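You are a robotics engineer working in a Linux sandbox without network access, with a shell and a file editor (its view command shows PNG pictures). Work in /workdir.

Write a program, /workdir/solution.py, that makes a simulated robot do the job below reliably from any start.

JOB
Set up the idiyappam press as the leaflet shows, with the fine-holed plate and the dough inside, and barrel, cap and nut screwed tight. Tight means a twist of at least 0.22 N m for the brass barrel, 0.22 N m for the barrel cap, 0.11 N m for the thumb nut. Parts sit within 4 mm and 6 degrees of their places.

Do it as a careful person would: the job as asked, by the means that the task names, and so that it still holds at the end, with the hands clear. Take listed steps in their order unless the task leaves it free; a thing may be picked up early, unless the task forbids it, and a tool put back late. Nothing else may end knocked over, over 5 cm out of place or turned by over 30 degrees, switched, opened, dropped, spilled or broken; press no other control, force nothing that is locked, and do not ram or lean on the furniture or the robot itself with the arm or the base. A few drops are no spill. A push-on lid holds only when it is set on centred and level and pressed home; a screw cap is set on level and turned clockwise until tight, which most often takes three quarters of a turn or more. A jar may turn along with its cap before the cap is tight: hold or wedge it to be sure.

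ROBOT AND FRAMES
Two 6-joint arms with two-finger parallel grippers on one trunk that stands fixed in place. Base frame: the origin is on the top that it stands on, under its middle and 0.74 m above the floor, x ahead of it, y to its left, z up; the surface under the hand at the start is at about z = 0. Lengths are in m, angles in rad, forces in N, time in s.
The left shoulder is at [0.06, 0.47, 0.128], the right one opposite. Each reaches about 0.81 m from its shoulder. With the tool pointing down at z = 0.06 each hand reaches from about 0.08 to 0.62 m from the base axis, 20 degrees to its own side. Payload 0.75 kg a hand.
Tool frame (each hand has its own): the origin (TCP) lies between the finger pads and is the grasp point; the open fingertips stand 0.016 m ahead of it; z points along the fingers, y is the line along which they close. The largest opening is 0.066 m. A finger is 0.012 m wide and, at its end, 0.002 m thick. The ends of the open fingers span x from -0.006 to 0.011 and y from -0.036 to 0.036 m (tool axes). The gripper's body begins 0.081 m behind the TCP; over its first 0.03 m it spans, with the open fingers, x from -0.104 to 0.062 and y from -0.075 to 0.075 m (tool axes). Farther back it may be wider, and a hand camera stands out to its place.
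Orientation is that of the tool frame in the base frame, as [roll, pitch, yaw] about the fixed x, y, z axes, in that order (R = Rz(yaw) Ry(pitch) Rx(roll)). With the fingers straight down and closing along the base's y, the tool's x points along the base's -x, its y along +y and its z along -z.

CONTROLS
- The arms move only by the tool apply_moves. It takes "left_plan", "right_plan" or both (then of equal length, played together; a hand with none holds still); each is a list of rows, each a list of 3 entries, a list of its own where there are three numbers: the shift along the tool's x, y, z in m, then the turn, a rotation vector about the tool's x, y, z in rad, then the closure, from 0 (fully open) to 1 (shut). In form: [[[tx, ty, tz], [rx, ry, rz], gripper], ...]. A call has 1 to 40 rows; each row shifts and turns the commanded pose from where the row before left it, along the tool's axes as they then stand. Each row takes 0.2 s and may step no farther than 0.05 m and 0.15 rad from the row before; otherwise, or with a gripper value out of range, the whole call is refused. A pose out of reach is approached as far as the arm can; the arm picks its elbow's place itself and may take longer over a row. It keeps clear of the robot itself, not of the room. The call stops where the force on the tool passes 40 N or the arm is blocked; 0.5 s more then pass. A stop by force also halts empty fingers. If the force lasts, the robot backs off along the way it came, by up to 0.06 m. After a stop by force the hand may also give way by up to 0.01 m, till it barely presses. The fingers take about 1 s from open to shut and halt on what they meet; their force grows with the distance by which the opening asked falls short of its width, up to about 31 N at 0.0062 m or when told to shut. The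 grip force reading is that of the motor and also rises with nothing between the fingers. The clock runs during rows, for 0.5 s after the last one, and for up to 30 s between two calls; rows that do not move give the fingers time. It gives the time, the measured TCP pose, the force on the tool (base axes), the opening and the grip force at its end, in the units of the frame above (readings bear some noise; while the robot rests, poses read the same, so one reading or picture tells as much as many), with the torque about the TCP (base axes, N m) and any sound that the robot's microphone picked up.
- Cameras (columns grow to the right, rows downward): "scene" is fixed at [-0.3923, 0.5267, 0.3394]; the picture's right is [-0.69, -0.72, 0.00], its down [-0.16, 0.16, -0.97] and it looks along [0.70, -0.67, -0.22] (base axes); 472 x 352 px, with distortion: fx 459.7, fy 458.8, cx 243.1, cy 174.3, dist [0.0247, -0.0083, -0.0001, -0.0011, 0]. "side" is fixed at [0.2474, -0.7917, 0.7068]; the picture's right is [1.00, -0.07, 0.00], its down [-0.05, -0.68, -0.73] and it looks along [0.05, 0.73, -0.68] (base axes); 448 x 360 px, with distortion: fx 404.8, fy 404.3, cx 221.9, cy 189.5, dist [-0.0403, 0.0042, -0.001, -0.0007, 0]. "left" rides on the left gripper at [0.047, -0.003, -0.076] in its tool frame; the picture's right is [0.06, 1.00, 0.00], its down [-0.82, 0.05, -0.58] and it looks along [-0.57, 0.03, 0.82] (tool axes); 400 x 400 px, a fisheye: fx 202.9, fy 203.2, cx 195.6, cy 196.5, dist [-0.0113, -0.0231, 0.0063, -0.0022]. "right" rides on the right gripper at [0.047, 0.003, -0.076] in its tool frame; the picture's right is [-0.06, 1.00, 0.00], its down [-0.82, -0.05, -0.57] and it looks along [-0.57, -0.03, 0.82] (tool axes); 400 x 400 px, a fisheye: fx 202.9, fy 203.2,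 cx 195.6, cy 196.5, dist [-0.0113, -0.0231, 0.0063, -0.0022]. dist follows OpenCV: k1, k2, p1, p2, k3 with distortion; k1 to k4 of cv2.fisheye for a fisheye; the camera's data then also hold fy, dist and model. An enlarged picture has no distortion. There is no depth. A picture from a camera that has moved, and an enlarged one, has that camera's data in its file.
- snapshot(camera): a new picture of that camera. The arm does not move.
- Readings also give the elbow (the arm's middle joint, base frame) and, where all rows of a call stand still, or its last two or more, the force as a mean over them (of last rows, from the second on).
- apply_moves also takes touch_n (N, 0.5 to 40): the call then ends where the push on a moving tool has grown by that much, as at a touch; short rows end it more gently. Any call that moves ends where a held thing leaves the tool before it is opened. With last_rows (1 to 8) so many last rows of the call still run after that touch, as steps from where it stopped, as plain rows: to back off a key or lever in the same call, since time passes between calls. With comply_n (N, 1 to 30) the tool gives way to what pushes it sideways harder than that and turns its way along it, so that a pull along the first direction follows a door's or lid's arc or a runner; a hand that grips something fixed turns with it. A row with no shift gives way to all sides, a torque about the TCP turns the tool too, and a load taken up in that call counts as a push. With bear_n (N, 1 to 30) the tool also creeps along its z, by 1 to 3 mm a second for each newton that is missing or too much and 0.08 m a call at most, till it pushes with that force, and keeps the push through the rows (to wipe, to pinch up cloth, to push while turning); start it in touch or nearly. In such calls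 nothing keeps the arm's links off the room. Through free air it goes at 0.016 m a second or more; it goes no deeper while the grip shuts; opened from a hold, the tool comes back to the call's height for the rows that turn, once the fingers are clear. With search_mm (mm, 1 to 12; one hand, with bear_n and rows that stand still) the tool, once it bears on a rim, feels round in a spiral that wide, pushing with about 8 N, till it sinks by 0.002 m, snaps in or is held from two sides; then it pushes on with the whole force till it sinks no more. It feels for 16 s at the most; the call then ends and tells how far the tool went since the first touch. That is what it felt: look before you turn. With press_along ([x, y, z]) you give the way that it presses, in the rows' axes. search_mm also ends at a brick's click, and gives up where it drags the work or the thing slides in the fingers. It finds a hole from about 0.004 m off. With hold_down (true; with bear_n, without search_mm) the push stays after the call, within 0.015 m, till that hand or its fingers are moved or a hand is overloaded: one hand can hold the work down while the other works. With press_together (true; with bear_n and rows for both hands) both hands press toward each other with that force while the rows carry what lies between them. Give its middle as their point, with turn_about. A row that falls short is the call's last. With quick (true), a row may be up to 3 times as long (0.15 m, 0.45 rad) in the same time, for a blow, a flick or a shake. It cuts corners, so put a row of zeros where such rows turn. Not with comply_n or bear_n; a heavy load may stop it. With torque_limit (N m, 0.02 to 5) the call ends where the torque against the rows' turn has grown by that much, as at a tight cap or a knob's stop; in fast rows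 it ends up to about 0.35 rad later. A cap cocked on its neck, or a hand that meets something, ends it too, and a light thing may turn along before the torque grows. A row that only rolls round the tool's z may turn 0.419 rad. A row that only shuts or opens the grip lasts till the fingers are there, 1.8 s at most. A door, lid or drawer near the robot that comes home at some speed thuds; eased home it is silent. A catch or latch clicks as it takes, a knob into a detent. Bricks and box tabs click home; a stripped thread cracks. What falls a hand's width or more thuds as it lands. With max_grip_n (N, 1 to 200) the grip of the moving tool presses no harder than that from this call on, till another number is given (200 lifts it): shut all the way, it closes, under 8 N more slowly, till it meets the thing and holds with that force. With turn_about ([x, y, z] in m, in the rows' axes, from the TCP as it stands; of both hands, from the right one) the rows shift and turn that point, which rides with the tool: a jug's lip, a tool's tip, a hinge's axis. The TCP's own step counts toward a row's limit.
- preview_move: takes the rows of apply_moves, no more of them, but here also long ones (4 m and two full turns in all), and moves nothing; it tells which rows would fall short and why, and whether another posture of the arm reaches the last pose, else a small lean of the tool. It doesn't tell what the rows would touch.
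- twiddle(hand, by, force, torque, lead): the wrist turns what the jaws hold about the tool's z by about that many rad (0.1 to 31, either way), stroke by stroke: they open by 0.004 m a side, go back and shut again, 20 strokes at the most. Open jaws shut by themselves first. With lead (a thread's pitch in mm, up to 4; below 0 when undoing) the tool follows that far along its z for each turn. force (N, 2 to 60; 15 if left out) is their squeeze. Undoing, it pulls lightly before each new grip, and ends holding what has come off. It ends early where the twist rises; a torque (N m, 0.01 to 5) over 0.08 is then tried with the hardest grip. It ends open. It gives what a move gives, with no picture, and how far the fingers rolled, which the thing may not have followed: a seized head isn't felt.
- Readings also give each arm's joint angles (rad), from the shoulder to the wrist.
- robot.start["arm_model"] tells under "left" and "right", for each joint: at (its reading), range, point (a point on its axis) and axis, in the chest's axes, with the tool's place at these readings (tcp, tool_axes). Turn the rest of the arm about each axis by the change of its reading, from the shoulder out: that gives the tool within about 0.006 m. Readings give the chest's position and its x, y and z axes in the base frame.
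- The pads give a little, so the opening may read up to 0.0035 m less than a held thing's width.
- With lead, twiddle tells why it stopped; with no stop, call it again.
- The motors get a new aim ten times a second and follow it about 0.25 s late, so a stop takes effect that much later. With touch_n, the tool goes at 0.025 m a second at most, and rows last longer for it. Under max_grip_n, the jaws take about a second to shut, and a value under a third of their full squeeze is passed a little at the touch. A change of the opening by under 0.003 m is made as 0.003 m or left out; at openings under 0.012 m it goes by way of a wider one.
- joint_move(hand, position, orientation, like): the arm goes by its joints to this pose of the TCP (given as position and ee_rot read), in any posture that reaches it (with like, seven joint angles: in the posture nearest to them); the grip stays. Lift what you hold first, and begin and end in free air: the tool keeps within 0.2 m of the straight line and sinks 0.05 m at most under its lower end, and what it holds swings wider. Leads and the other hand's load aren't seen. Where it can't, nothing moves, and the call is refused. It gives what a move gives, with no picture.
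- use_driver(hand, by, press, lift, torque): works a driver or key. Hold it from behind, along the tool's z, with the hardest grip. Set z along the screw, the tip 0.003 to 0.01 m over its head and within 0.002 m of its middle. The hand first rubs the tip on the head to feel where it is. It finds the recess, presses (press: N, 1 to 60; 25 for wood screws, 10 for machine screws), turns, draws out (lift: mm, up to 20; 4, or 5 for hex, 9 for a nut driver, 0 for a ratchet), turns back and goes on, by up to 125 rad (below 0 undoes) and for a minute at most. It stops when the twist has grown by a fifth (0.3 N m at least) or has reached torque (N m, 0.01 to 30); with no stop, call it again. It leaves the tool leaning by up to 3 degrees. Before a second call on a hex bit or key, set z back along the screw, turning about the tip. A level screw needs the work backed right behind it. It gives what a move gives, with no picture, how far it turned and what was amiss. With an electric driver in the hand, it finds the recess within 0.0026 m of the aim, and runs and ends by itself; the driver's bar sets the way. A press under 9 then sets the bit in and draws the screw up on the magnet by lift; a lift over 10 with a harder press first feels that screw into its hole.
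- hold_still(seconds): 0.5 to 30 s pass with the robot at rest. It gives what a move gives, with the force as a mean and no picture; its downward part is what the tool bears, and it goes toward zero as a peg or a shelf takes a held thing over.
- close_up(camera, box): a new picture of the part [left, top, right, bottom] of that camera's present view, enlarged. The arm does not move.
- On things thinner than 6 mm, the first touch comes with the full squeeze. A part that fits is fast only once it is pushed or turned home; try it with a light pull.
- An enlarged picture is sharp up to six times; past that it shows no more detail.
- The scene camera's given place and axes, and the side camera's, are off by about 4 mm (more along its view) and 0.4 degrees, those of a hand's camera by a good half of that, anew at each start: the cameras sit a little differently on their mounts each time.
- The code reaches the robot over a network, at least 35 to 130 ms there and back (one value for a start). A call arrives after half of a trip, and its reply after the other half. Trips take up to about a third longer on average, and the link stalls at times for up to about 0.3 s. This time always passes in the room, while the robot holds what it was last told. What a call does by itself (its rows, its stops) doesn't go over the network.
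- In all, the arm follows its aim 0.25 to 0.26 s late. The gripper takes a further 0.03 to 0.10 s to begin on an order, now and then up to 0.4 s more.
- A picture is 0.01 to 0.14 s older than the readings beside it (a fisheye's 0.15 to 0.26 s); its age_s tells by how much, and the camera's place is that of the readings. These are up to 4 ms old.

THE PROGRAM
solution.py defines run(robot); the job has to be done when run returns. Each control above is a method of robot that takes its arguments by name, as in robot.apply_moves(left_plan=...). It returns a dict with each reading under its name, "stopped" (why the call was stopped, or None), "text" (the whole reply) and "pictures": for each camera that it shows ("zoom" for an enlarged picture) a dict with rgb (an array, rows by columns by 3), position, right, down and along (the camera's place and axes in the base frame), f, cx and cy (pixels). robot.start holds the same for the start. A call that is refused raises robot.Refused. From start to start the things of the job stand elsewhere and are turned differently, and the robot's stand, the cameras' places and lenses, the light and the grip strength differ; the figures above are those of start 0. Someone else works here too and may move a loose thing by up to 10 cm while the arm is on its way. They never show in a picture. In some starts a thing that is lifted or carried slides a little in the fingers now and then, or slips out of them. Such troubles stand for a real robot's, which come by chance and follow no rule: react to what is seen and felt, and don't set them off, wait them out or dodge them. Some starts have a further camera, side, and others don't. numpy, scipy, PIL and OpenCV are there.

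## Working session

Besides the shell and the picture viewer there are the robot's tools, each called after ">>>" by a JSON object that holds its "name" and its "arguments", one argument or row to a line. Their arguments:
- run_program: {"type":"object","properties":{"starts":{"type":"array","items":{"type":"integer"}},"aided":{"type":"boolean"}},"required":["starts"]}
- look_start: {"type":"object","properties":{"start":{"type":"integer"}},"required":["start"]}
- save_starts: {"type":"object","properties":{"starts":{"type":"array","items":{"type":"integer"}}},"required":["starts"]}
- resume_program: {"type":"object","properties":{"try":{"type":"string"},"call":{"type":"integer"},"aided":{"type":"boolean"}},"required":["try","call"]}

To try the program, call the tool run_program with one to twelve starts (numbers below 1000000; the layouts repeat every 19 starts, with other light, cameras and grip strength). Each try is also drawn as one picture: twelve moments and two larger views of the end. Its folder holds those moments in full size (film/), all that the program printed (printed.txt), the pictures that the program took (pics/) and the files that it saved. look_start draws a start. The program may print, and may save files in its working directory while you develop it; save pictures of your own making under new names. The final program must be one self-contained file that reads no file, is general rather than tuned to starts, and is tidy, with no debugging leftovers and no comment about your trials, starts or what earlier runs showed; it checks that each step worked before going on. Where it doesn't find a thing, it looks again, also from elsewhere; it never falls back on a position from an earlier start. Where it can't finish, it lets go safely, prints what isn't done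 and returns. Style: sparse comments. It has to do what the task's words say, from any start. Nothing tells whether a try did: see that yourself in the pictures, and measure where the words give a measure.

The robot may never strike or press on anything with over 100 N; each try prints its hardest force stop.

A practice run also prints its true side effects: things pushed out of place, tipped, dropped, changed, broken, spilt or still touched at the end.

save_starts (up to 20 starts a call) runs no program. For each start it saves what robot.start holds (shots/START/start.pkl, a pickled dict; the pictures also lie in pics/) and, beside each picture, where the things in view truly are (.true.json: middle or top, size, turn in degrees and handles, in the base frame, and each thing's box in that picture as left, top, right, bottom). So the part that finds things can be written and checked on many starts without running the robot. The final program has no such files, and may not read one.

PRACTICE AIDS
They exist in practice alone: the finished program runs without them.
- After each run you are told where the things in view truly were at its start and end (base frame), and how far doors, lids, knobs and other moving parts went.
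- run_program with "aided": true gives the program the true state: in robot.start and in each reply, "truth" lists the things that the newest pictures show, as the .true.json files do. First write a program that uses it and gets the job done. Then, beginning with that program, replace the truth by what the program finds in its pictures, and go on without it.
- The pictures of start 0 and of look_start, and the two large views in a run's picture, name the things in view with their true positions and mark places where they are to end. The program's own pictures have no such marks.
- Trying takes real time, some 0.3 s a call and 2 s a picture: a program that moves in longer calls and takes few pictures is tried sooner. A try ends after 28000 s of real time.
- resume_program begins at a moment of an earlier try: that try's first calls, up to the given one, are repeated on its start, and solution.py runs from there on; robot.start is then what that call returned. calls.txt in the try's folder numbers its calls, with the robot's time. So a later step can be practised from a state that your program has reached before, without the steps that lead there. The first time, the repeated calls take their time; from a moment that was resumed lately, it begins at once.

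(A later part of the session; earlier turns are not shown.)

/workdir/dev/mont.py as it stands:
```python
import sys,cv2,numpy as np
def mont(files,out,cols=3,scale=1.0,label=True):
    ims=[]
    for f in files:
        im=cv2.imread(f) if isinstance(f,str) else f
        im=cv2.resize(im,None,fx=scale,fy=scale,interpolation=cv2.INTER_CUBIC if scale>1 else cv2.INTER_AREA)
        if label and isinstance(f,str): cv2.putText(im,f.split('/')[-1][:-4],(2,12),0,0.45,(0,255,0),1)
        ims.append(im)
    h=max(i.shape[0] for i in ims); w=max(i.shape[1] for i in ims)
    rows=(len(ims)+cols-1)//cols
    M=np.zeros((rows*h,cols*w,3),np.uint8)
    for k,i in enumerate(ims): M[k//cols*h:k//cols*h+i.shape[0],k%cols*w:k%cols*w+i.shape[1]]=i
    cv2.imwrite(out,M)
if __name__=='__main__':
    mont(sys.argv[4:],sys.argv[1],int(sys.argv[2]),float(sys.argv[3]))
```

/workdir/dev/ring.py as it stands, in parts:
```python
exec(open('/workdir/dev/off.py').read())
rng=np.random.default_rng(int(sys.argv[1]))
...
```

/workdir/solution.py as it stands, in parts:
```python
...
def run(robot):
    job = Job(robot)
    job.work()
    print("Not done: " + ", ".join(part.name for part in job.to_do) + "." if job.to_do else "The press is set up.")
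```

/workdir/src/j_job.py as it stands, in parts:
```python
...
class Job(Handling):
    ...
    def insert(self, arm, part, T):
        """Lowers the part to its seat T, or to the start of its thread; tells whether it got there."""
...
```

>>> {"name": "run_program", "arguments": {
  "starts": [2013,2014,2015,2016,2017,2018,2019,2020,2021,2022,2023,2024]
}}

```text
start 2013: the program ran to its end; ended at 1316 s after 839 calls; force stops 0; side effects: none; picture: runs/107_start2013/film.png
truly, at the start (base frame, m): press stand middle [0.39, -0.024, 0.036], turned -55.0 degrees; fine-holed plate middle [0.434, 0.297, 0.026], turned -89.0 degrees; dough roll middle [0.277, 0.319, 0.027], turned -111.0 degrees; brass plunger middle [0.158, -0.037, 0.053], turned 67.0 degrees; cross handle middle [0.394, -0.316, 0.008], turned 89.0 degrees; brass barrel middle [0.261, 0.197, 0.029], turned -164.0 degrees; barrel cap middle [0.192, -0.242, 0.012], turned 115.0 degrees; thumb nut middle [0.467, -0.172, 0.01], turned -89.0 degrees; slotted plate middle [0.435, 0.217, 0.026], turned -59.0 degrees; plate rest middle [0.434, 0.297, 0.011], turned -89.0 degrees; steel saucer middle [0.277, 0.319, 0.006], turned -111.0 degrees; leaflet middle [0.641, -0.019, 0.133], turned -86.0 degrees; star plate middle [0.433, 0.377, 0.026], turned -89.0 degrees
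truly, at the end (base frame, m): press stand middle [0.35, 0.086, 0.036], turned -52.0 degrees; fine-holed plate middle [0.35, 0.085, 0.072], turned -61.0 degrees; dough roll middle [0.35, 0.085, 0.097], turned -47.0 degrees; brass plunger middle [0.35, 0.085, 0.171], turned -171.0 degrees; cross handle middle [0.35, 0.085, 0.204], turned -172.0 degrees; brass barrel middle [0.35, 0.086, 0.1], turned -115.0 degrees; barrel cap middle [0.35, 0.086, 0.14], turned 117.0 degrees; thumb nut middle [0.35, 0.086, 0.222], turned -32.0 degrees; star plate middle [0.433, 0.377, 0.026], turned -89.0 degrees; steel saucer middle [0.276, 0.319, 0.006], turned -111.0 degrees; plate rest middle [0.434, 0.297, 0.011], turned -89.0 degrees; slotted plate middle [0.435, 0.217, 0.026], turned -59.0 degrees; steel canister middle [0.69, 0.62, 0.068], turned -76.0 degrees
Trouble: the stand is not where it was.
The press is set up.

start 2014: the program ran to its end; ended at 1007 s after 626 calls; force stops 0; side effects: none; picture: runs/107_start2014/film.png
truly, at the start (base frame, m): press stand middle [0.288, -0.08, 0.036], turned -119.0 degrees; fine-holed plate middle [0.416, 0.177, 0.026], turned -92.0 degrees; dough roll middle [0.211, 0.283, 0.027], turned -58.0 degrees; brass plunger middle [0.253, -0.29, 0.053], turned 158.0 degrees; cross handle middle [0.437, -0.178, 0.008], turned -89.0 degrees; brass barrel middle [0.24, 0.124, 0.029], turned 37.0 degrees; barrel cap middle [0.287, -0.397, 0.012], turned 59.0 degrees; thumb nut middle [0.536, -0.312, 0.01], turned -102.0 degrees; slotted plate middle [0.413, 0.097, 0.026], turned -62.0 degrees; plate rest middle [0.416, 0.177, 0.011], turned -92.0 degrees; star plate middle [0.418, 0.257, 0.026], turned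 -92.0 degrees; steel saucer middle [0.211, 0.283, 0.006], turned -58.0 degrees; leaflet middle [0.645, -0.022, 0.133], turned -84.0 degrees
truly, at the end (base frame, m): press stand middle [0.288, -0.08, 0.036], turned -119.0 degrees; fine-holed plate middle [0.287, -0.081, 0.072], turned -60.0 degrees; dough roll middle [0.289, -0.081, 0.098], turned -4.0 degrees; brass plunger middle [0.288, -0.081, 0.173], turned 152.0 degrees; cross handle middle [0.288, -0.081, 0.207], turned 61.0 degrees; brass barrel middle [0.288, -0.08, 0.1], turned -102.0 degrees; barrel cap middle [0.288, -0.08, 0.14], turned -30.0 degrees; thumb nut middle [0.288, -0.081, 0.224], turned -123.0 degrees; steel saucer middle [0.211, 0.283, 0.006], turned -58.0 degrees; star plate middle [0.418, 0.257, 0.026], turned -92.0 degrees; plate rest middle [0.416, 0.177, 0.011], turned -92.0 degrees; steel canister middle [0.69, 0.52, 0.068], turned -76.0 degrees
Trouble: the right arm fell short (stopped in row 5 (right hand): the held thing left the tool; the commanded pose is now the measured one).
The press is set up.

start 2015: the program ran to its end; ended at 1005 s after 661 calls; force stops 0; side effects: none; picture: runs/107_start2015/film.png
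truly, at the start (base frame, m): press stand middle [0.233, 0.105, 0.036], turned -73.0 degrees; fine-holed plate middle [0.404, 0.346, 0.026], turned -96.0 degrees; dough roll middle [0.285, 0.378, 0.027], turned -96.0 degrees; brass plunger middle [0.461, 0.099, 0.053], turned -152.0 degrees; cross handle middle [0.54, -0.328, 0.008], turned 70.0 degrees; brass barrel middle [0.515, 0.313, 0.029], turned 51.0 degrees; barrel cap middle [0.238, -0.411, 0.012], turned -152.0 degrees; thumb nut middle [0.289, -0.076, 0.01], turned 165.0 degrees; slotted plate middle [0.397, 0.266, 0.026], turned -66.0 degrees; plate rest middle [0.404, 0.346, 0.011], turned -96.0 degrees; steel saucer middle [0.285, 0.378, 0.006], turned -96.0 degrees; leaflet middle [0.625, -0.017, 0.133], turned -95.0 degrees; star plate middle [0.412, 0.425, 0.026], turned -96.0 degrees
truly, at the end (base frame, m): press stand middle [0.233, 0.105, 0.036], turned -73.0 degrees; fine-holed plate middle [0.233, 0.105, 0.072], turned -150.0 degrees; dough roll middle [0.232, 0.105, 0.098], turned -139.0 degrees; brass plunger middle [0.232, 0.106, 0.173], turned 16.0 degrees; cross handle middle [0.232, 0.105, 0.207], turned 107.0 degrees; brass barrel middle [0.233, 0.105, 0.1], turned -134.0 degrees; barrel cap middle [0.233, 0.105, 0.14], turned 45.0 degrees; thumb nut middle [0.232, 0.106, 0.224], turned -50.0 degrees; star plate middle [0.412, 0.425, 0.026], turned -96.0 degrees; steel saucer middle [0.285, 0.378, 0.006], turned -96.0 degrees; plate rest middle [0.405, 0.346, 0.011], turned -96.0 degrees; slotted plate middle [0.397, 0.266, 0.026], turned -66.0 degrees; steel canister middle [0.69, 0.62, 0.068], turned -76.0 degrees
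The press is set up.

start 2016: the program ran to its end; ended at 1054 s after 671 calls; force stops 0; side effects: none; picture: runs/107_start2016/film.png
truly, at the start (base frame, m): press stand middle [0.267, -0.09, 0.036], turned -107.0 degrees; fine-holed plate middle [0.407, 0.162, 0.026], turned -88.0 degrees; dough roll middle [0.197, 0.242, 0.027], turned -80.0 degrees; brass plunger middle [0.287, -0.439, 0.053], turned -50.0 degrees; cross handle middle [0.397, -0.256, 0.008], turned 31.0 degrees; brass barrel middle [0.212, 0.076, 0.029], turned -26.0 degrees; barrel cap middle [0.275, -0.251, 0.012], turned 115.0 degrees; thumb nut middle [0.464, -0.418, 0.01], turned 174.0 degrees; slotted plate middle [0.41, 0.082, 0.026], turned -58.0 degrees; plate rest middle [0.407, 0.162, 0.011], turned -88.0 degrees; star plate middle [0.405, 0.242, 0.026], turned -88.0 degrees; steel saucer middle [0.197, 0.242, 0.006], turned -80.0 degrees; leaflet middle [0.607, -0.139, 0.133], turned -91.0 degrees
truly, at the end (base frame, m): press stand middle [0.267, -0.09, 0.036], turned -107.0 degrees; fine-holed plate middle [0.267, -0.091, 0.072], turned -61.0 degrees; dough roll middle [0.267, -0.092, 0.098], turned 29.0 degrees; brass plunger middle [0.268, -0.09, 0.173], turned -17.0 degrees; cross handle middle [0.267, -0.09, 0.207], turned 72.0 degrees; brass barrel middle [0.267, -0.09, 0.1], turned 134.0 degrees; barrel cap middle [0.267, -0.09, 0.14], turned -111.0 degrees; thumb nut middle [0.268, -0.09, 0.224], turned 136.0 degrees; star plate middle [0.405, 0.242, 0.026], turned -88.0 degrees; steel saucer middle [0.197, 0.242, 0.006], turned -80.0 degrees; steel canister middle [0.64, 0.47, 0.068], turned -76.0 degrees; plate rest middle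 [0.407, 0.162, 0.011], turned -88.0 degrees
The press is set up.

start 2017: the program ran to its end; ended at 1232 s after 764 calls; force stops 0; side effects: none; picture: runs/107_start2017/film.png
truly, at the start (base frame, m): press stand middle [0.181, 0.004, 0.036], turned 160.0 degrees; fine-holed plate middle [0.308, 0.287, 0.026], turned -88.0 degrees; dough roll middle [0.16, 0.316, 0.027], turned -105.0 degrees; brass plunger middle [0.048, -0.143, 0.053], turned 7.0 degrees; cross handle middle [0.183, -0.25, 0.008], turned 179.0 degrees; brass barrel middle [0.361, 0.04, 0.029], turned -74.0 degrees; barrel cap middle [0.454, -0.296, 0.012], turned 75.0 degrees; thumb nut middle [0.128, -0.158, 0.01], turned -92.0 degrees; slotted plate middle [0.31, 0.207, 0.026], turned -58.0 degrees; leaflet middle [0.563, 0.057, 0.133], turned -90.0 degrees; plate rest middle [0.308, 0.287, 0.011], turned -88.0 degrees; star plate middle [0.305, 0.367, 0.026], turned -88.0 degrees; steel saucer middle [0.16, 0.316, 0.006], turned -105.0 degrees
truly, at the end (base frame, m): press stand middle [0.188, 0.016, 0.036], turned 160.0 degrees; fine-holed plate middle [0.188, 0.016, 0.072], turned 0.0 degrees; dough roll middle [0.189, 0.016, 0.098], turned -29.0 degrees; brass plunger middle [0.188, 0.015, 0.173], turned 10.0 degrees; cross handle middle [0.187, 0.016, 0.206], turned -80.0 degrees; brass barrel middle [0.188, 0.016, 0.1], turned 141.0 degrees; barrel cap middle [0.188, 0.016, 0.14], turned -17.0 degrees; thumb nut middle [0.188, 0.015, 0.224], turned -173.0 degrees; star plate middle [0.305, 0.367, 0.026], turned -88.0 degrees; plate rest middle [0.308, 0.287, 0.011], turned -88.0 degrees; steel saucer middle [0.16, 0.316, 0.006], turned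 -105.0 degrees; steel canister middle [0.59, 0.62, 0.068], turned -76.0 degrees; slotted plate middle [0.31, 0.207, 0.026], turned -58.0 degrees
Trouble: the cap is not where it was.
Trouble: the right arm fell short (stopped in row 24 (right hand): the held thing left the tool; the commanded pose is now the measured one).
The press is set up.

start 2018: the program ran to its end; ended at 1177 s after 720 calls; force stops 0; side effects: none; picture: runs/107_start2018/film.png
truly, at the start (base frame, m): press stand middle [0.234, 0.031, 0.036], turned 131.0 degrees; fine-holed plate middle [0.366, 0.3, 0.026], turned -93.0 degrees; dough roll middle [0.246, 0.365, 0.027], turned -91.0 degrees; brass plunger middle [0.121, -0.147, 0.053], turned 55.0 degrees; cross handle middle [0.186, -0.241, 0.008], turned -150.0 degrees; brass barrel middle [0.073, 0.209, 0.04], turned -71.0 degrees; barrel cap middle [0.366, -0.195, 0.012], turned 124.0 degrees; thumb nut middle [0.085, -0.069, 0.01], turned 110.0 degrees; slotted plate middle [0.361, 0.22, 0.026], turned -63.0 degrees; leaflet middle [0.546, -0.04, 0.133], turned -94.0 degrees; plate rest middle [0.366, 0.3, 0.011], turned -93.0 degrees; star plate middle [0.37, 0.38, 0.026], turned -93.0 degrees; steel saucer middle [0.246, 0.365, 0.006], turned -91.0 degrees
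truly, at the end (base frame, m): press stand middle [0.234, 0.031, 0.036], turned 131.0 degrees; fine-holed plate middle [0.233, 0.031, 0.072], turned -30.0 degrees; dough roll middle [0.234, 0.029, 0.098], turned -52.0 degrees; brass plunger middle [0.234, 0.032, 0.173], turned 161.0 degrees; cross handle middle [0.234, 0.031, 0.207], turned 71.0 degrees; brass barrel middle [0.234, 0.031, 0.1], turned 169.0 degrees; barrel cap middle [0.234, 0.031, 0.14], turned 18.0 degrees; thumb nut middle [0.234, 0.032, 0.224], turned -169.0 degrees; star plate middle [0.37, 0.38, 0.026], turned -93.0 degrees; steel saucer middle [0.246, 0.365, 0.006], turned -91.0 degrees; plate rest middle [0.366, 0.3, 0.011], turned -93.0 degrees; steel canister middle [0.59, 0.62, 0.068], turned -76.0 degrees; slotted plate middle [0.361, 0.22, 0.026], turned -63.0 degrees
Trouble: the cap is not where it was.
The press is set up.

start 2019: the program ran to its end; ended at 1604 s after 907 calls; force stops 0; side effects: none; picture: runs/107_start2019/film.png
truly, at the start (base frame, m): press stand middle [0.188, 0.008, 0.036], turned 114.0 degrees; fine-holed plate middle [0.35, 0.253, 0.026], turned -92.0 degrees; dough roll middle [0.074, 0.281, 0.027], turned -120.0 degrees; brass plunger middle [0.206, -0.243, 0.053], turned -116.0 degrees; cross handle middle [0.338, -0.206, 0.008], turned 82.0 degrees; brass barrel middle [0.228, 0.213, 0.029], turned 169.0 degrees; barrel cap middle [0.123, -0.202, 0.012], turned -44.0 degrees; thumb nut middle [0.355, -0.057, 0.01], turned 155.0 degrees; slotted plate middle [0.347, 0.173, 0.026], turned -62.0 degrees; plate rest middle [0.35, 0.253, 0.011], turned -92.0 degrees; leaflet middle [0.523, -0.032, 0.133], turned -96.0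 degrees; star plate middle [0.353, 0.333, 0.026], turned -92.0 degrees; steel saucer middle [0.074, 0.281, 0.006], turned -120.0 degrees
truly, at the end (base frame, m): press stand middle [0.22, 0.03, 0.036], turned 118.0 degrees; fine-holed plate middle [0.22, 0.03, 0.072], turned -16.0 degrees; dough roll middle [0.219, 0.031, 0.098], turned -76.0 degrees; brass plunger middle [0.22, 0.029, 0.172], turned -92.0 degrees; cross handle middle [0.221, 0.029, 0.206], turned 178.0 degrees; brass barrel middle [0.22, 0.03, 0.1], turned 116.0 degrees; barrel cap middle [0.22, 0.03, 0.14], turned 166.0 degrees; thumb nut middle [0.221, 0.029, 0.223], turned -104.0 degrees; star plate middle [0.353, 0.333, 0.026], turned -92.0 degrees; plate rest middle [0.35, 0.253, 0.011], turned -92.0 degrees; steel canister middle [0.59, 0.62, 0.068], turned -76.0 degrees; steel saucer middle [0.074, 0.281, 0.006], turned -120.0 degrees; slotted plate middle [0.347, 0.173, 0.026], turned -62.0 degrees
Trouble: the left arm fell short (stopped in row 5 (left hand): the held thing left the tool; the commanded pose is now the measured one).
Trouble: the plunger has slipped out of the fingers.
Trouble: the cap is not where it was.
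Trouble: the left arm fell short (stopped in row 4 (left hand): the held thing left the tool; the commanded pose is now the measured one).
The press is set up.

start 2020: the program ran to its end; ended at 1208 s after 683 calls; force stops 0; side effects: none; picture: runs/107_start2020/film.png
truly, at the start (base frame, m): press stand middle [0.223, -0.086, 0.036], turned 87.0 degrees; fine-holed plate middle [0.299, 0.145, 0.026], turned -90.0 degrees; dough roll middle [0.075, 0.196, 0.027], turned -117.0 degrees; brass plunger middle [0.138, -0.225, 0.053], turned -68.0 degrees; cross handle middle [0.363, -0.087, 0.008], turned 94.0 degrees; brass barrel middle [0.149, 0.047, 0.029], turned -1.0 degrees; barrel cap middle [0.195, -0.331, 0.012], turned -96.0 degrees; thumb nut middle [0.384, -0.344, 0.01], turned -144.0 degrees; slotted plate middle [0.298, 0.065, 0.026], turned -60.0 degrees; plate rest middle [0.299, 0.145, 0.011], turned -90.0 degrees; star plate middle [0.299, 0.225, 0.026], turned -90.0 degrees; leaflet middle [0.541, -0.122, 0.133], turned -85.0 degrees; steel saucer middle [0.075, 0.196, 0.006], turned -117.0 degrees
truly, at the end (base frame, m): press stand middle [0.223, -0.086, 0.036], turned 87.0 degrees; fine-holed plate middle [0.223, -0.086, 0.072], turned 84.0 degrees; dough roll middle [0.222, -0.086, 0.098], turned -37.0 degrees; brass plunger middle [0.223, -0.086, 0.173], turned -94.0 degrees; cross handle middle [0.223, -0.086, 0.207], turned 87.0 degrees; brass barrel middle [0.223, -0.086, 0.1], turned -120.0 degrees; barrel cap middle [0.223, -0.086, 0.14], turned -4.0 degrees; thumb nut middle [0.223, -0.086, 0.224], turned 95.0 degrees; star plate middle [0.299, 0.225, 0.026], turned -90.0 degrees; plate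 rest middle [0.299, 0.145, 0.011], turned -90.0 degrees
Trouble: the dough is not where it was.
Trouble: the cap is not where it was.
The press is set up.

start 2021: the program ran to its end; ended at 1093 s after 672 calls; force stops 0; side effects: none; picture: runs/107_start2021/film.png
truly, at the start (base frame, m): press stand middle [0.159, -0.055, 0.036], turned -97.0 degrees; fine-holed plate middle [0.319, 0.229, 0.026], turned -90.0 degrees; dough roll middle [0.175, 0.282, 0.027], turned -60.0 degrees; brass plunger middle [0.226, -0.235, 0.053], turned -1.0 degrees; cross handle middle [0.315, -0.368, 0.008], turned -18.0 degrees; brass barrel middle [0.166, 0.106, 0.029], turned 108.0 degrees; barrel cap middle [0.12, -0.225, 0.012], turned -154.0 degrees; thumb nut middle [0.301, 0.024, 0.01], turned -8.0 degrees; steel canister middle [0.59, 0.52, 0.068], turned -76.0 degrees; star plate middle [0.32, 0.309, 0.026], turned -90.0 degrees; leaflet middle [0.53, -0.175, 0.133], turned -95.0 degrees; plate rest middle [0.319, 0.229, 0.011], turned -90.0 degrees; steel saucer middle [0.175, 0.282, 0.006], turned -60.0 degrees; slotted plate middle [0.319, 0.149, 0.026], turned -60.0 degrees
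truly, at the end (base frame, m): press stand middle [0.188, -0.063, 0.036], turned -97.0 degrees; fine-holed plate middle [0.188, -0.063, 0.072], turned 46.0 degrees; dough roll middle [0.189, -0.064, 0.098], turned 48.0 degrees; brass plunger middle [0.187, -0.063, 0.173], turned -8.0 degrees; cross handle middle [0.187, -0.064, 0.207], turned 82.0 degrees; brass barrel middle [0.188, -0.063, 0.1], turned -135.0 degrees; barrel cap middle [0.188, -0.063, 0.14], turned 86.0 degrees; thumb nut middle [0.187, -0.063, 0.224], turned -159.0 degrees; star plate middle [0.32, 0.309, 0.026], turned -90.0 degrees; steel canister middle [0.59, 0.52, 0.068], turned -76.0 degrees; steel saucer middle [0.175, 0.282, 0.006], turned -60.0 degrees; plate rest middle [0.319, 0.229, 0.011], turned -90.0 degrees; slotted plate middle [0.319, 0.149, 0.026], turned -60.0 degrees; leaflet middle [0.53, -0.175, 0.133], turned -95.0 degrees
The press is set up.

start 2022: the program ran to its end; ended at 1227 s after 754 calls; force stops 0; side effects: none; picture: runs/107_start2022/film.png
truly, at the start (base frame, m): press stand middle [0.276, 0.011, 0.036], turned -102.0 degrees; fine-holed plate middle [0.406, 0.279, 0.026], turned -93.0 degrees; dough roll middle [0.265, 0.39, 0.027], turned -75.0 degrees; brass plunger middle [0.426, -0.113, 0.053], turned -34.0 degrees; cross handle middle [0.213, -0.331, 0.008], turned -32.0 degrees; brass barrel middle [0.162, 0.207, 0.029], turned 140.0 degrees; barrel cap middle [0.221, -0.139, 0.012], turned -87.0 degrees; thumb nut middle [0.361, -0.241, 0.01], turned 86.0 degrees; slotted plate middle [0.401, 0.2, 0.026], turned -63.0 degrees; plate rest middle [0.406, 0.279, 0.011], turned -93.0 degrees; leaflet middle [0.615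, 0.097, 0.133], turned -94.0 degrees; star plate middle [0.41, 0.359, 0.026], turned -93.0 degrees; steel saucer middle [0.265, 0.39, 0.006], turned -75.0 degrees
truly, at the end (base frame, m): press stand middle [0.263, 0.035, 0.036], turned -103.0 degrees; fine-holed plate middle [0.263, 0.034, 0.072], turned -154.0 degrees; dough roll middle [0.264, 0.033, 0.098], turned -18.0 degrees; brass plunger middle [0.263, 0.034, 0.173], turned -51.0 degrees; cross handle middle [0.263, 0.034, 0.207], turned 136.0 degrees; brass barrel middle [0.263, 0.035, 0.1], turned -130.0 degrees; barrel cap middle [0.263, 0.035, 0.14], turned -122.0 degrees; thumb nut middle [0.263, 0.034, 0.224], turned -129.0 degrees; steel saucer middle [0.265, 0.39, 0.006], turned -75.0 degrees; star plate middle [0.41, 0.359, 0.026], turned -93.0 degrees; plate rest middle [0.406, 0.279, 0.011], turned -93.0 degrees; slotted plate middle [0.401, 0.2, 0.026], turned -63.0 degrees; steel canister middle [0.69, 0.62, 0.068], turned -76.0 degrees
Trouble: the right arm fell short (stopped in row 5 (right hand): the held thing left the tool; the commanded pose is now the measured one).
The press is set up.

start 2023: the program ran to its end; ended at 1066 s after 702 calls; force stops 0; side effects: none; picture: runs/107_start2023/film.png
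truly, at the start (base frame, m): press stand middle [0.162, 0.047, 0.036], turned -76.0 degrees; fine-holed plate middle [0.409, 0.255, 0.026], turned -84.0 degrees; dough roll middle [0.287, 0.21, 0.027], turned -91.0 degrees; brass plunger middle [0.459, -0.371, 0.053], turned -97.0 degrees; cross handle middle [0.295, -0.099, 0.008], turned 2.0 degrees; brass barrel middle [0.341, -0.018, 0.029], turned -50.0 degrees; barrel cap middle [0.203, -0.221, 0.012], turned 19.0 degrees; thumb nut middle [0.349, -0.409, 0.01], turned -14.0 degrees; slotted plate middle [0.418, 0.176, 0.026], turned -54.0 degrees; steel saucer middle [0.287, 0.21, 0.006], turned -91.0 degrees; plate rest middle [0.409, 0.255, 0.011], turned -84.0 degrees; star plate middle [0.4, 0.335, 0.026], turned -84.0 degrees; leaflet middle [0.596, -0.093, 0.133], turned -87.0 degrees
truly, at the end (base frame, m): press stand middle [0.185, 0.065, 0.036], turned -76.0 degrees; fine-holed plate middle [0.185, 0.065, 0.072], turned -15.0 degrees; dough roll middle [0.185, 0.064, 0.098], turned -40.0 degrees; brass plunger middle [0.185, 0.065, 0.173], turned 104.0 degrees; cross handle middle [0.185, 0.065, 0.207], turned 104.0 degrees; brass barrel middle [0.185, 0.065, 0.1], turned 139.0 degrees; barrel cap middle [0.185, 0.065, 0.14], turned -132.0 degrees; thumb nut middle [0.185, 0.065, 0.224], turned -122.0 degrees; star plate middle [0.4, 0.335, 0.026], turned -84.0 degrees; plate rest middle [0.409, 0.255, 0.011], turned -84.0 degrees; steel saucer middle [0.287, 0.21, 0.006], turned -91.0 degrees; steel canister middle [0.64, 0.57, 0.068], turned -76.0 degrees; slotted plate middle [0.418, 0.176, 0.026], turned -54.0 degrees
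The press is set up.

start 2024: the program ran to its end; ended at 1438 s after 837 calls; force stops 0; side effects: none; picture: runs/107_start2024/film.png
truly, at the start (base frame, m): press stand middle [0.229, -0.106, 0.036], turned -178.0 degrees; fine-holed plate middle [0.279, 0.178, 0.026], turned -90.0 degrees; dough roll middle [0.059, 0.225, 0.027], turned -61.0 degrees; brass plunger middle [0.035, -0.298, 0.053], turned 178.0 degrees; cross handle middle [0.217, -0.359, 0.008], turned -175.0 degrees; brass barrel middle [0.11, 0.077, 0.029], turned -167.0 degrees; barrel cap middle [0.074, -0.127, 0.012], turned 30.0 degrees; thumb nut middle [0.261, -0.271, 0.01], turned 148.0 degrees; steel canister middle [0.54, 0.52, 0.068], turned -76.0 degrees; star plate middle [0.279, 0.258, 0.026], turned -90.0 degrees; leaflet middle [0.467, -0.009, 0.133], turned -93.0 degrees; plate rest middle [0.279, 0.178, 0.011], turned -90.0 degrees
truly, at the end (base frame, m): press stand middle [0.228, -0.105, 0.036], turned -178.0 degrees; fine-holed plate middle [0.229, -0.105, 0.072], turned -44.0 degrees; dough roll middle [0.229, -0.105, 0.098], turned 5.0 degrees; brass plunger middle [0.229, -0.105, 0.173], turned -177.0 degrees; cross handle middle [0.229, -0.104, 0.207], turned 2.0 degrees; brass barrel middle [0.228, -0.105, 0.1], turned -110.0 degrees; barrel cap middle [0.228, -0.105, 0.14], turned -114.0 degrees; thumb nut middle [0.229, -0.105, 0.224], turned 73.0 degrees; steel canister middle [0.54, 0.52, 0.068], turned -76.0 degrees; star plate middle [0.279, 0.258, 0.026], turned -90.0 degrees; plate rest middle [0.279, 0.178, 0.011], turned -90.0 degrees; steel saucer middle [0.059, 0.225, 0.006], turned -61.0 degrees
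Trouble: the plunger is not seen between the fingers.
Trouble: the cap is not where it was.
The press is set up.
```

```bash
cd /workdir/runs/107_start2022/pics && python3 - <<'EOF'
import sys,cv2,glob,os,numpy as np; sys.path.insert(0,'/workdir/dev')
from mont import mont
fs=sorted(glob.glob('*_zoom.png'),key=lambda f:int(f.split('_')[0]))
ims=[]
for f in fs[-62:-14]:
    im=cv2.imread(f); s=160/max(im.shape[:2]); im=cv2.resize(im,None,fx=s,fy=s,interpolation=cv2.INTER_AREA); cv2.putText(im,f[:3],(2,14),0,0.5,(0,255,0),1); ims.append(im)
mont(ims,'/tmp/m2022.png',8)
EOF
```

```text
(no output)
```

View /tmp/m2022.png

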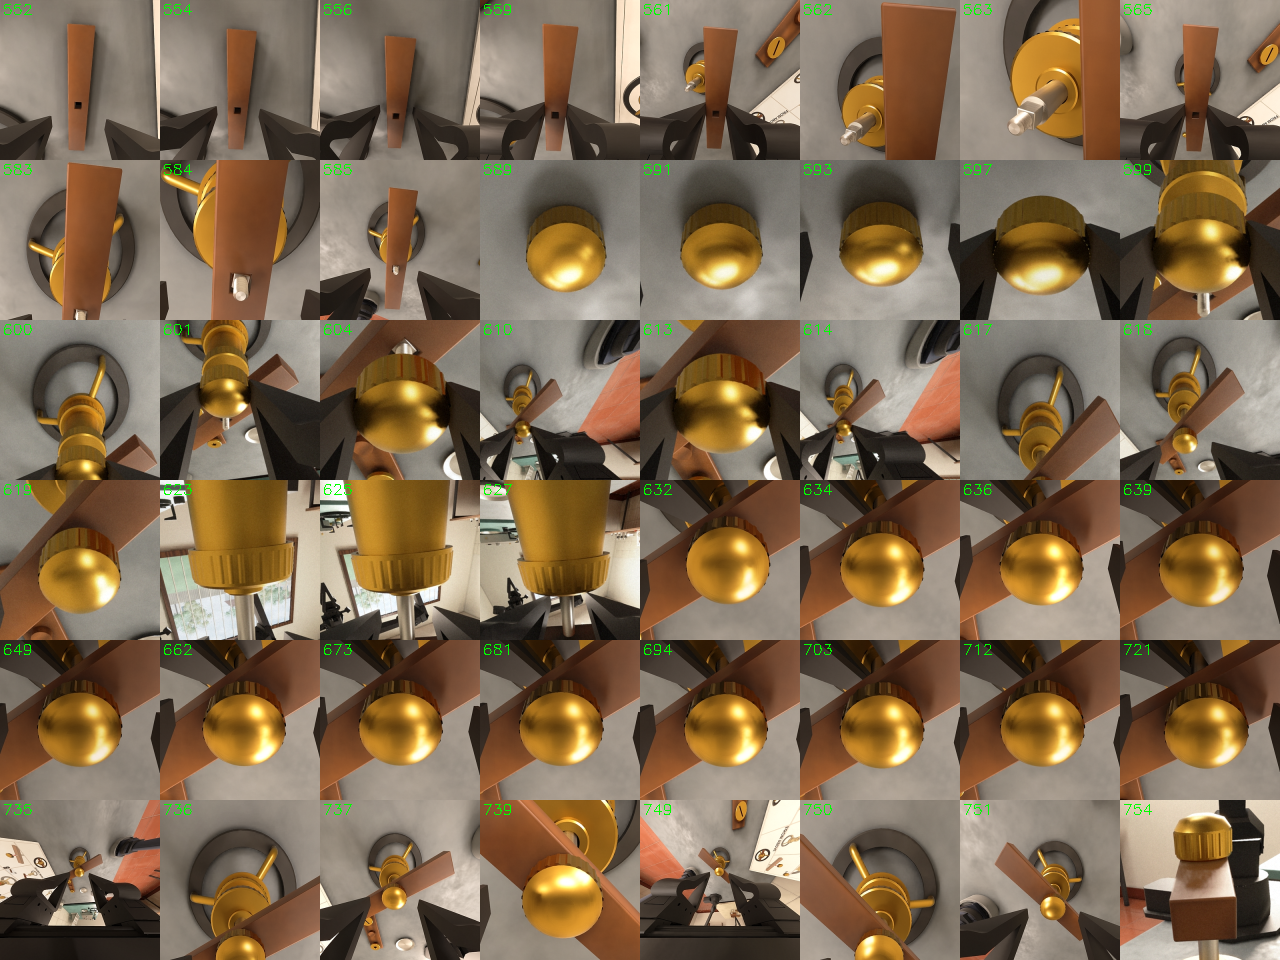

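```bash
cd /workdir/runs/107_start2022/pics && python3 - <<'EOF'
import sys,cv2,glob,os,numpy as np; sys.path.insert(0,'/workdir/dev')
from mont import mont
ims=[]
def add(im,t):
    s=400/max(im.shape[:2]); im=cv2.resize(im,None,fx=s,fy=s,interpolation=cv2.INTER_CUBIC); cv2.putText(im,t,(2,14),0,0.5,(0,255,0),1); ims.append(im)
im=cv2.imread('584_zoom.png'); add(im[250:390,130:270],'584 crop')
for n in(604,632,703,712,721): add(cv2.imread(f'{n}_zoom.png'),str(n))
mont(ims,'/tmp/m2022b.png',3)
EOF
```

```text
(no output)
```

View /tmp/m2022b.png

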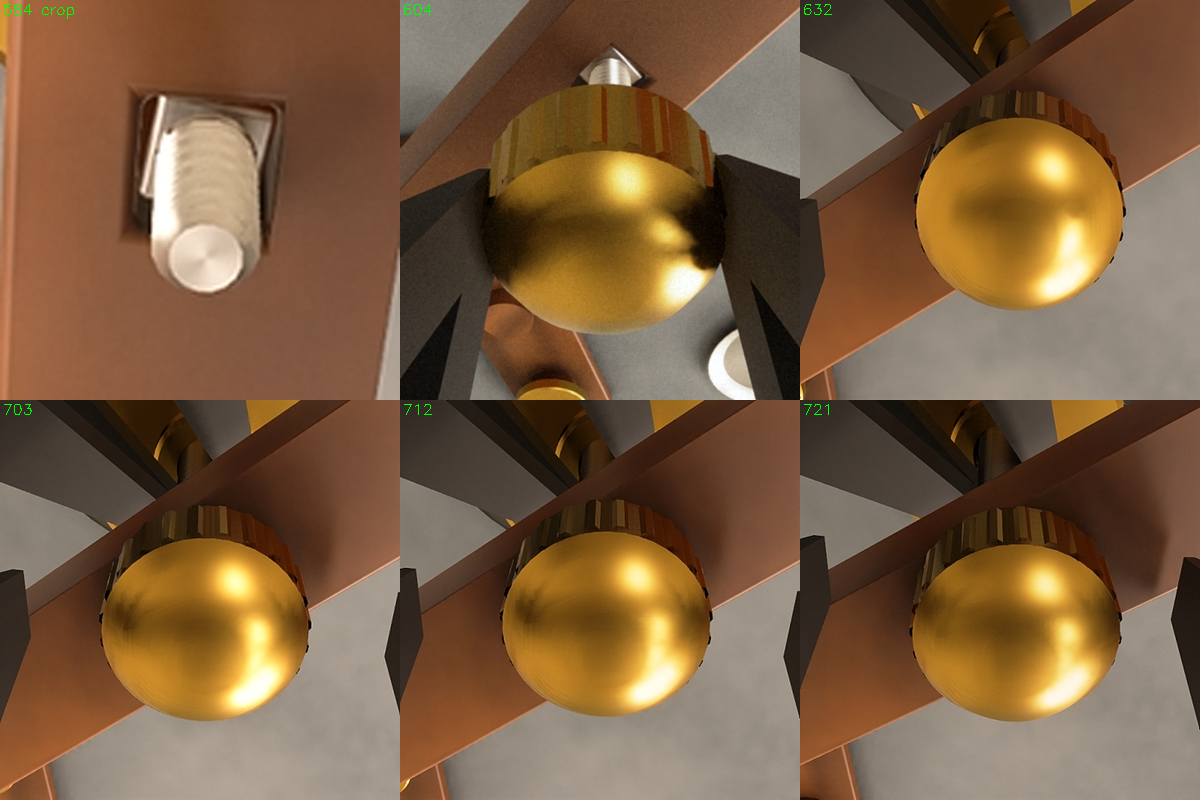

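```bash
cd /workdir && cmp solution.py /tmp/solution_107.py && cmp solution.py runs/107_start2024/solution.py && echo "same as tested" && grep -n -E "open\(|pickle|imwrite|imread|truth|import |print\(" solution.py | grep -v open_to && python3 - <<'EOF'
import sys,cv2,glob,os,numpy as np; sys.path.insert(0,'/workdir/dev')
from mont import mont
ims=[]
for run in('107_start2020','107_start2024','107_start2013','107_start2018'):
    fs=sorted(glob.glob(f'runs/{run}/pics/*.png'),key=lambda f:int(os.path.basename(f).split('_')[0]))
    last=-99
    for i,f in enumerate(fs):
        n=int(os.path.basename(f).split('_')[0])
        if n>100 and f.endswith('_left.png') and fs[i-1].endswith('zoom.png') and n-last>35:
            last=n
            for g in fs[i-3:i]:
                im=cv2.imread(g); s=200/max(im.shape[:2]); im=cv2.resize(im,None,fx=s,fy=s,interpolation=cv2.INTER_AREA); cv2.putText(im,run[-4:]+' '+os.path.basename(g)[:3],(2,14),0,0.5,(0,255,0),1); ims.append(im)
mont(ims,'/tmp/mtr.png',6)
EOF
```

```text
same as tested
6:import contextlib
7:import functools
8:import itertools
9:import operator
11:import cv2
12:import numpy as np
13:from scipy.optimize import least_squares
14:from scipy.spatial import KDTree
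15:from scipy.spatial.transform import Rotation
2141:                print(f"Trouble: {trouble}.")
2154:    print("Not done: " + ", ".join(part.name for part in job.to_do) + "." if job.to_do else "The press is set up.")
```

View /tmp/mtr.png

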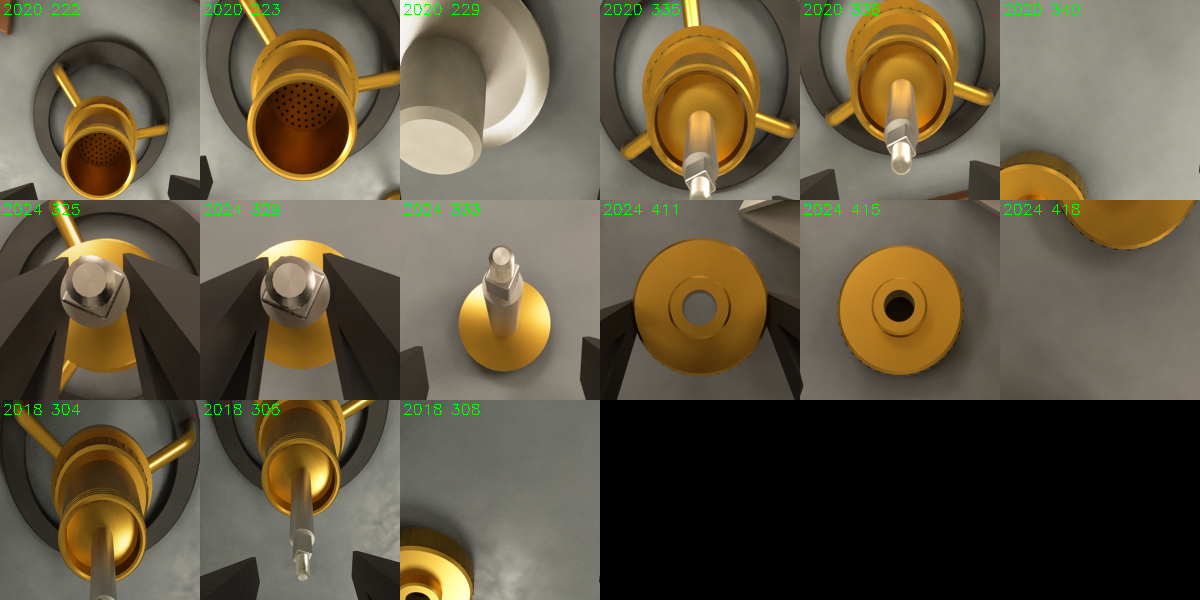

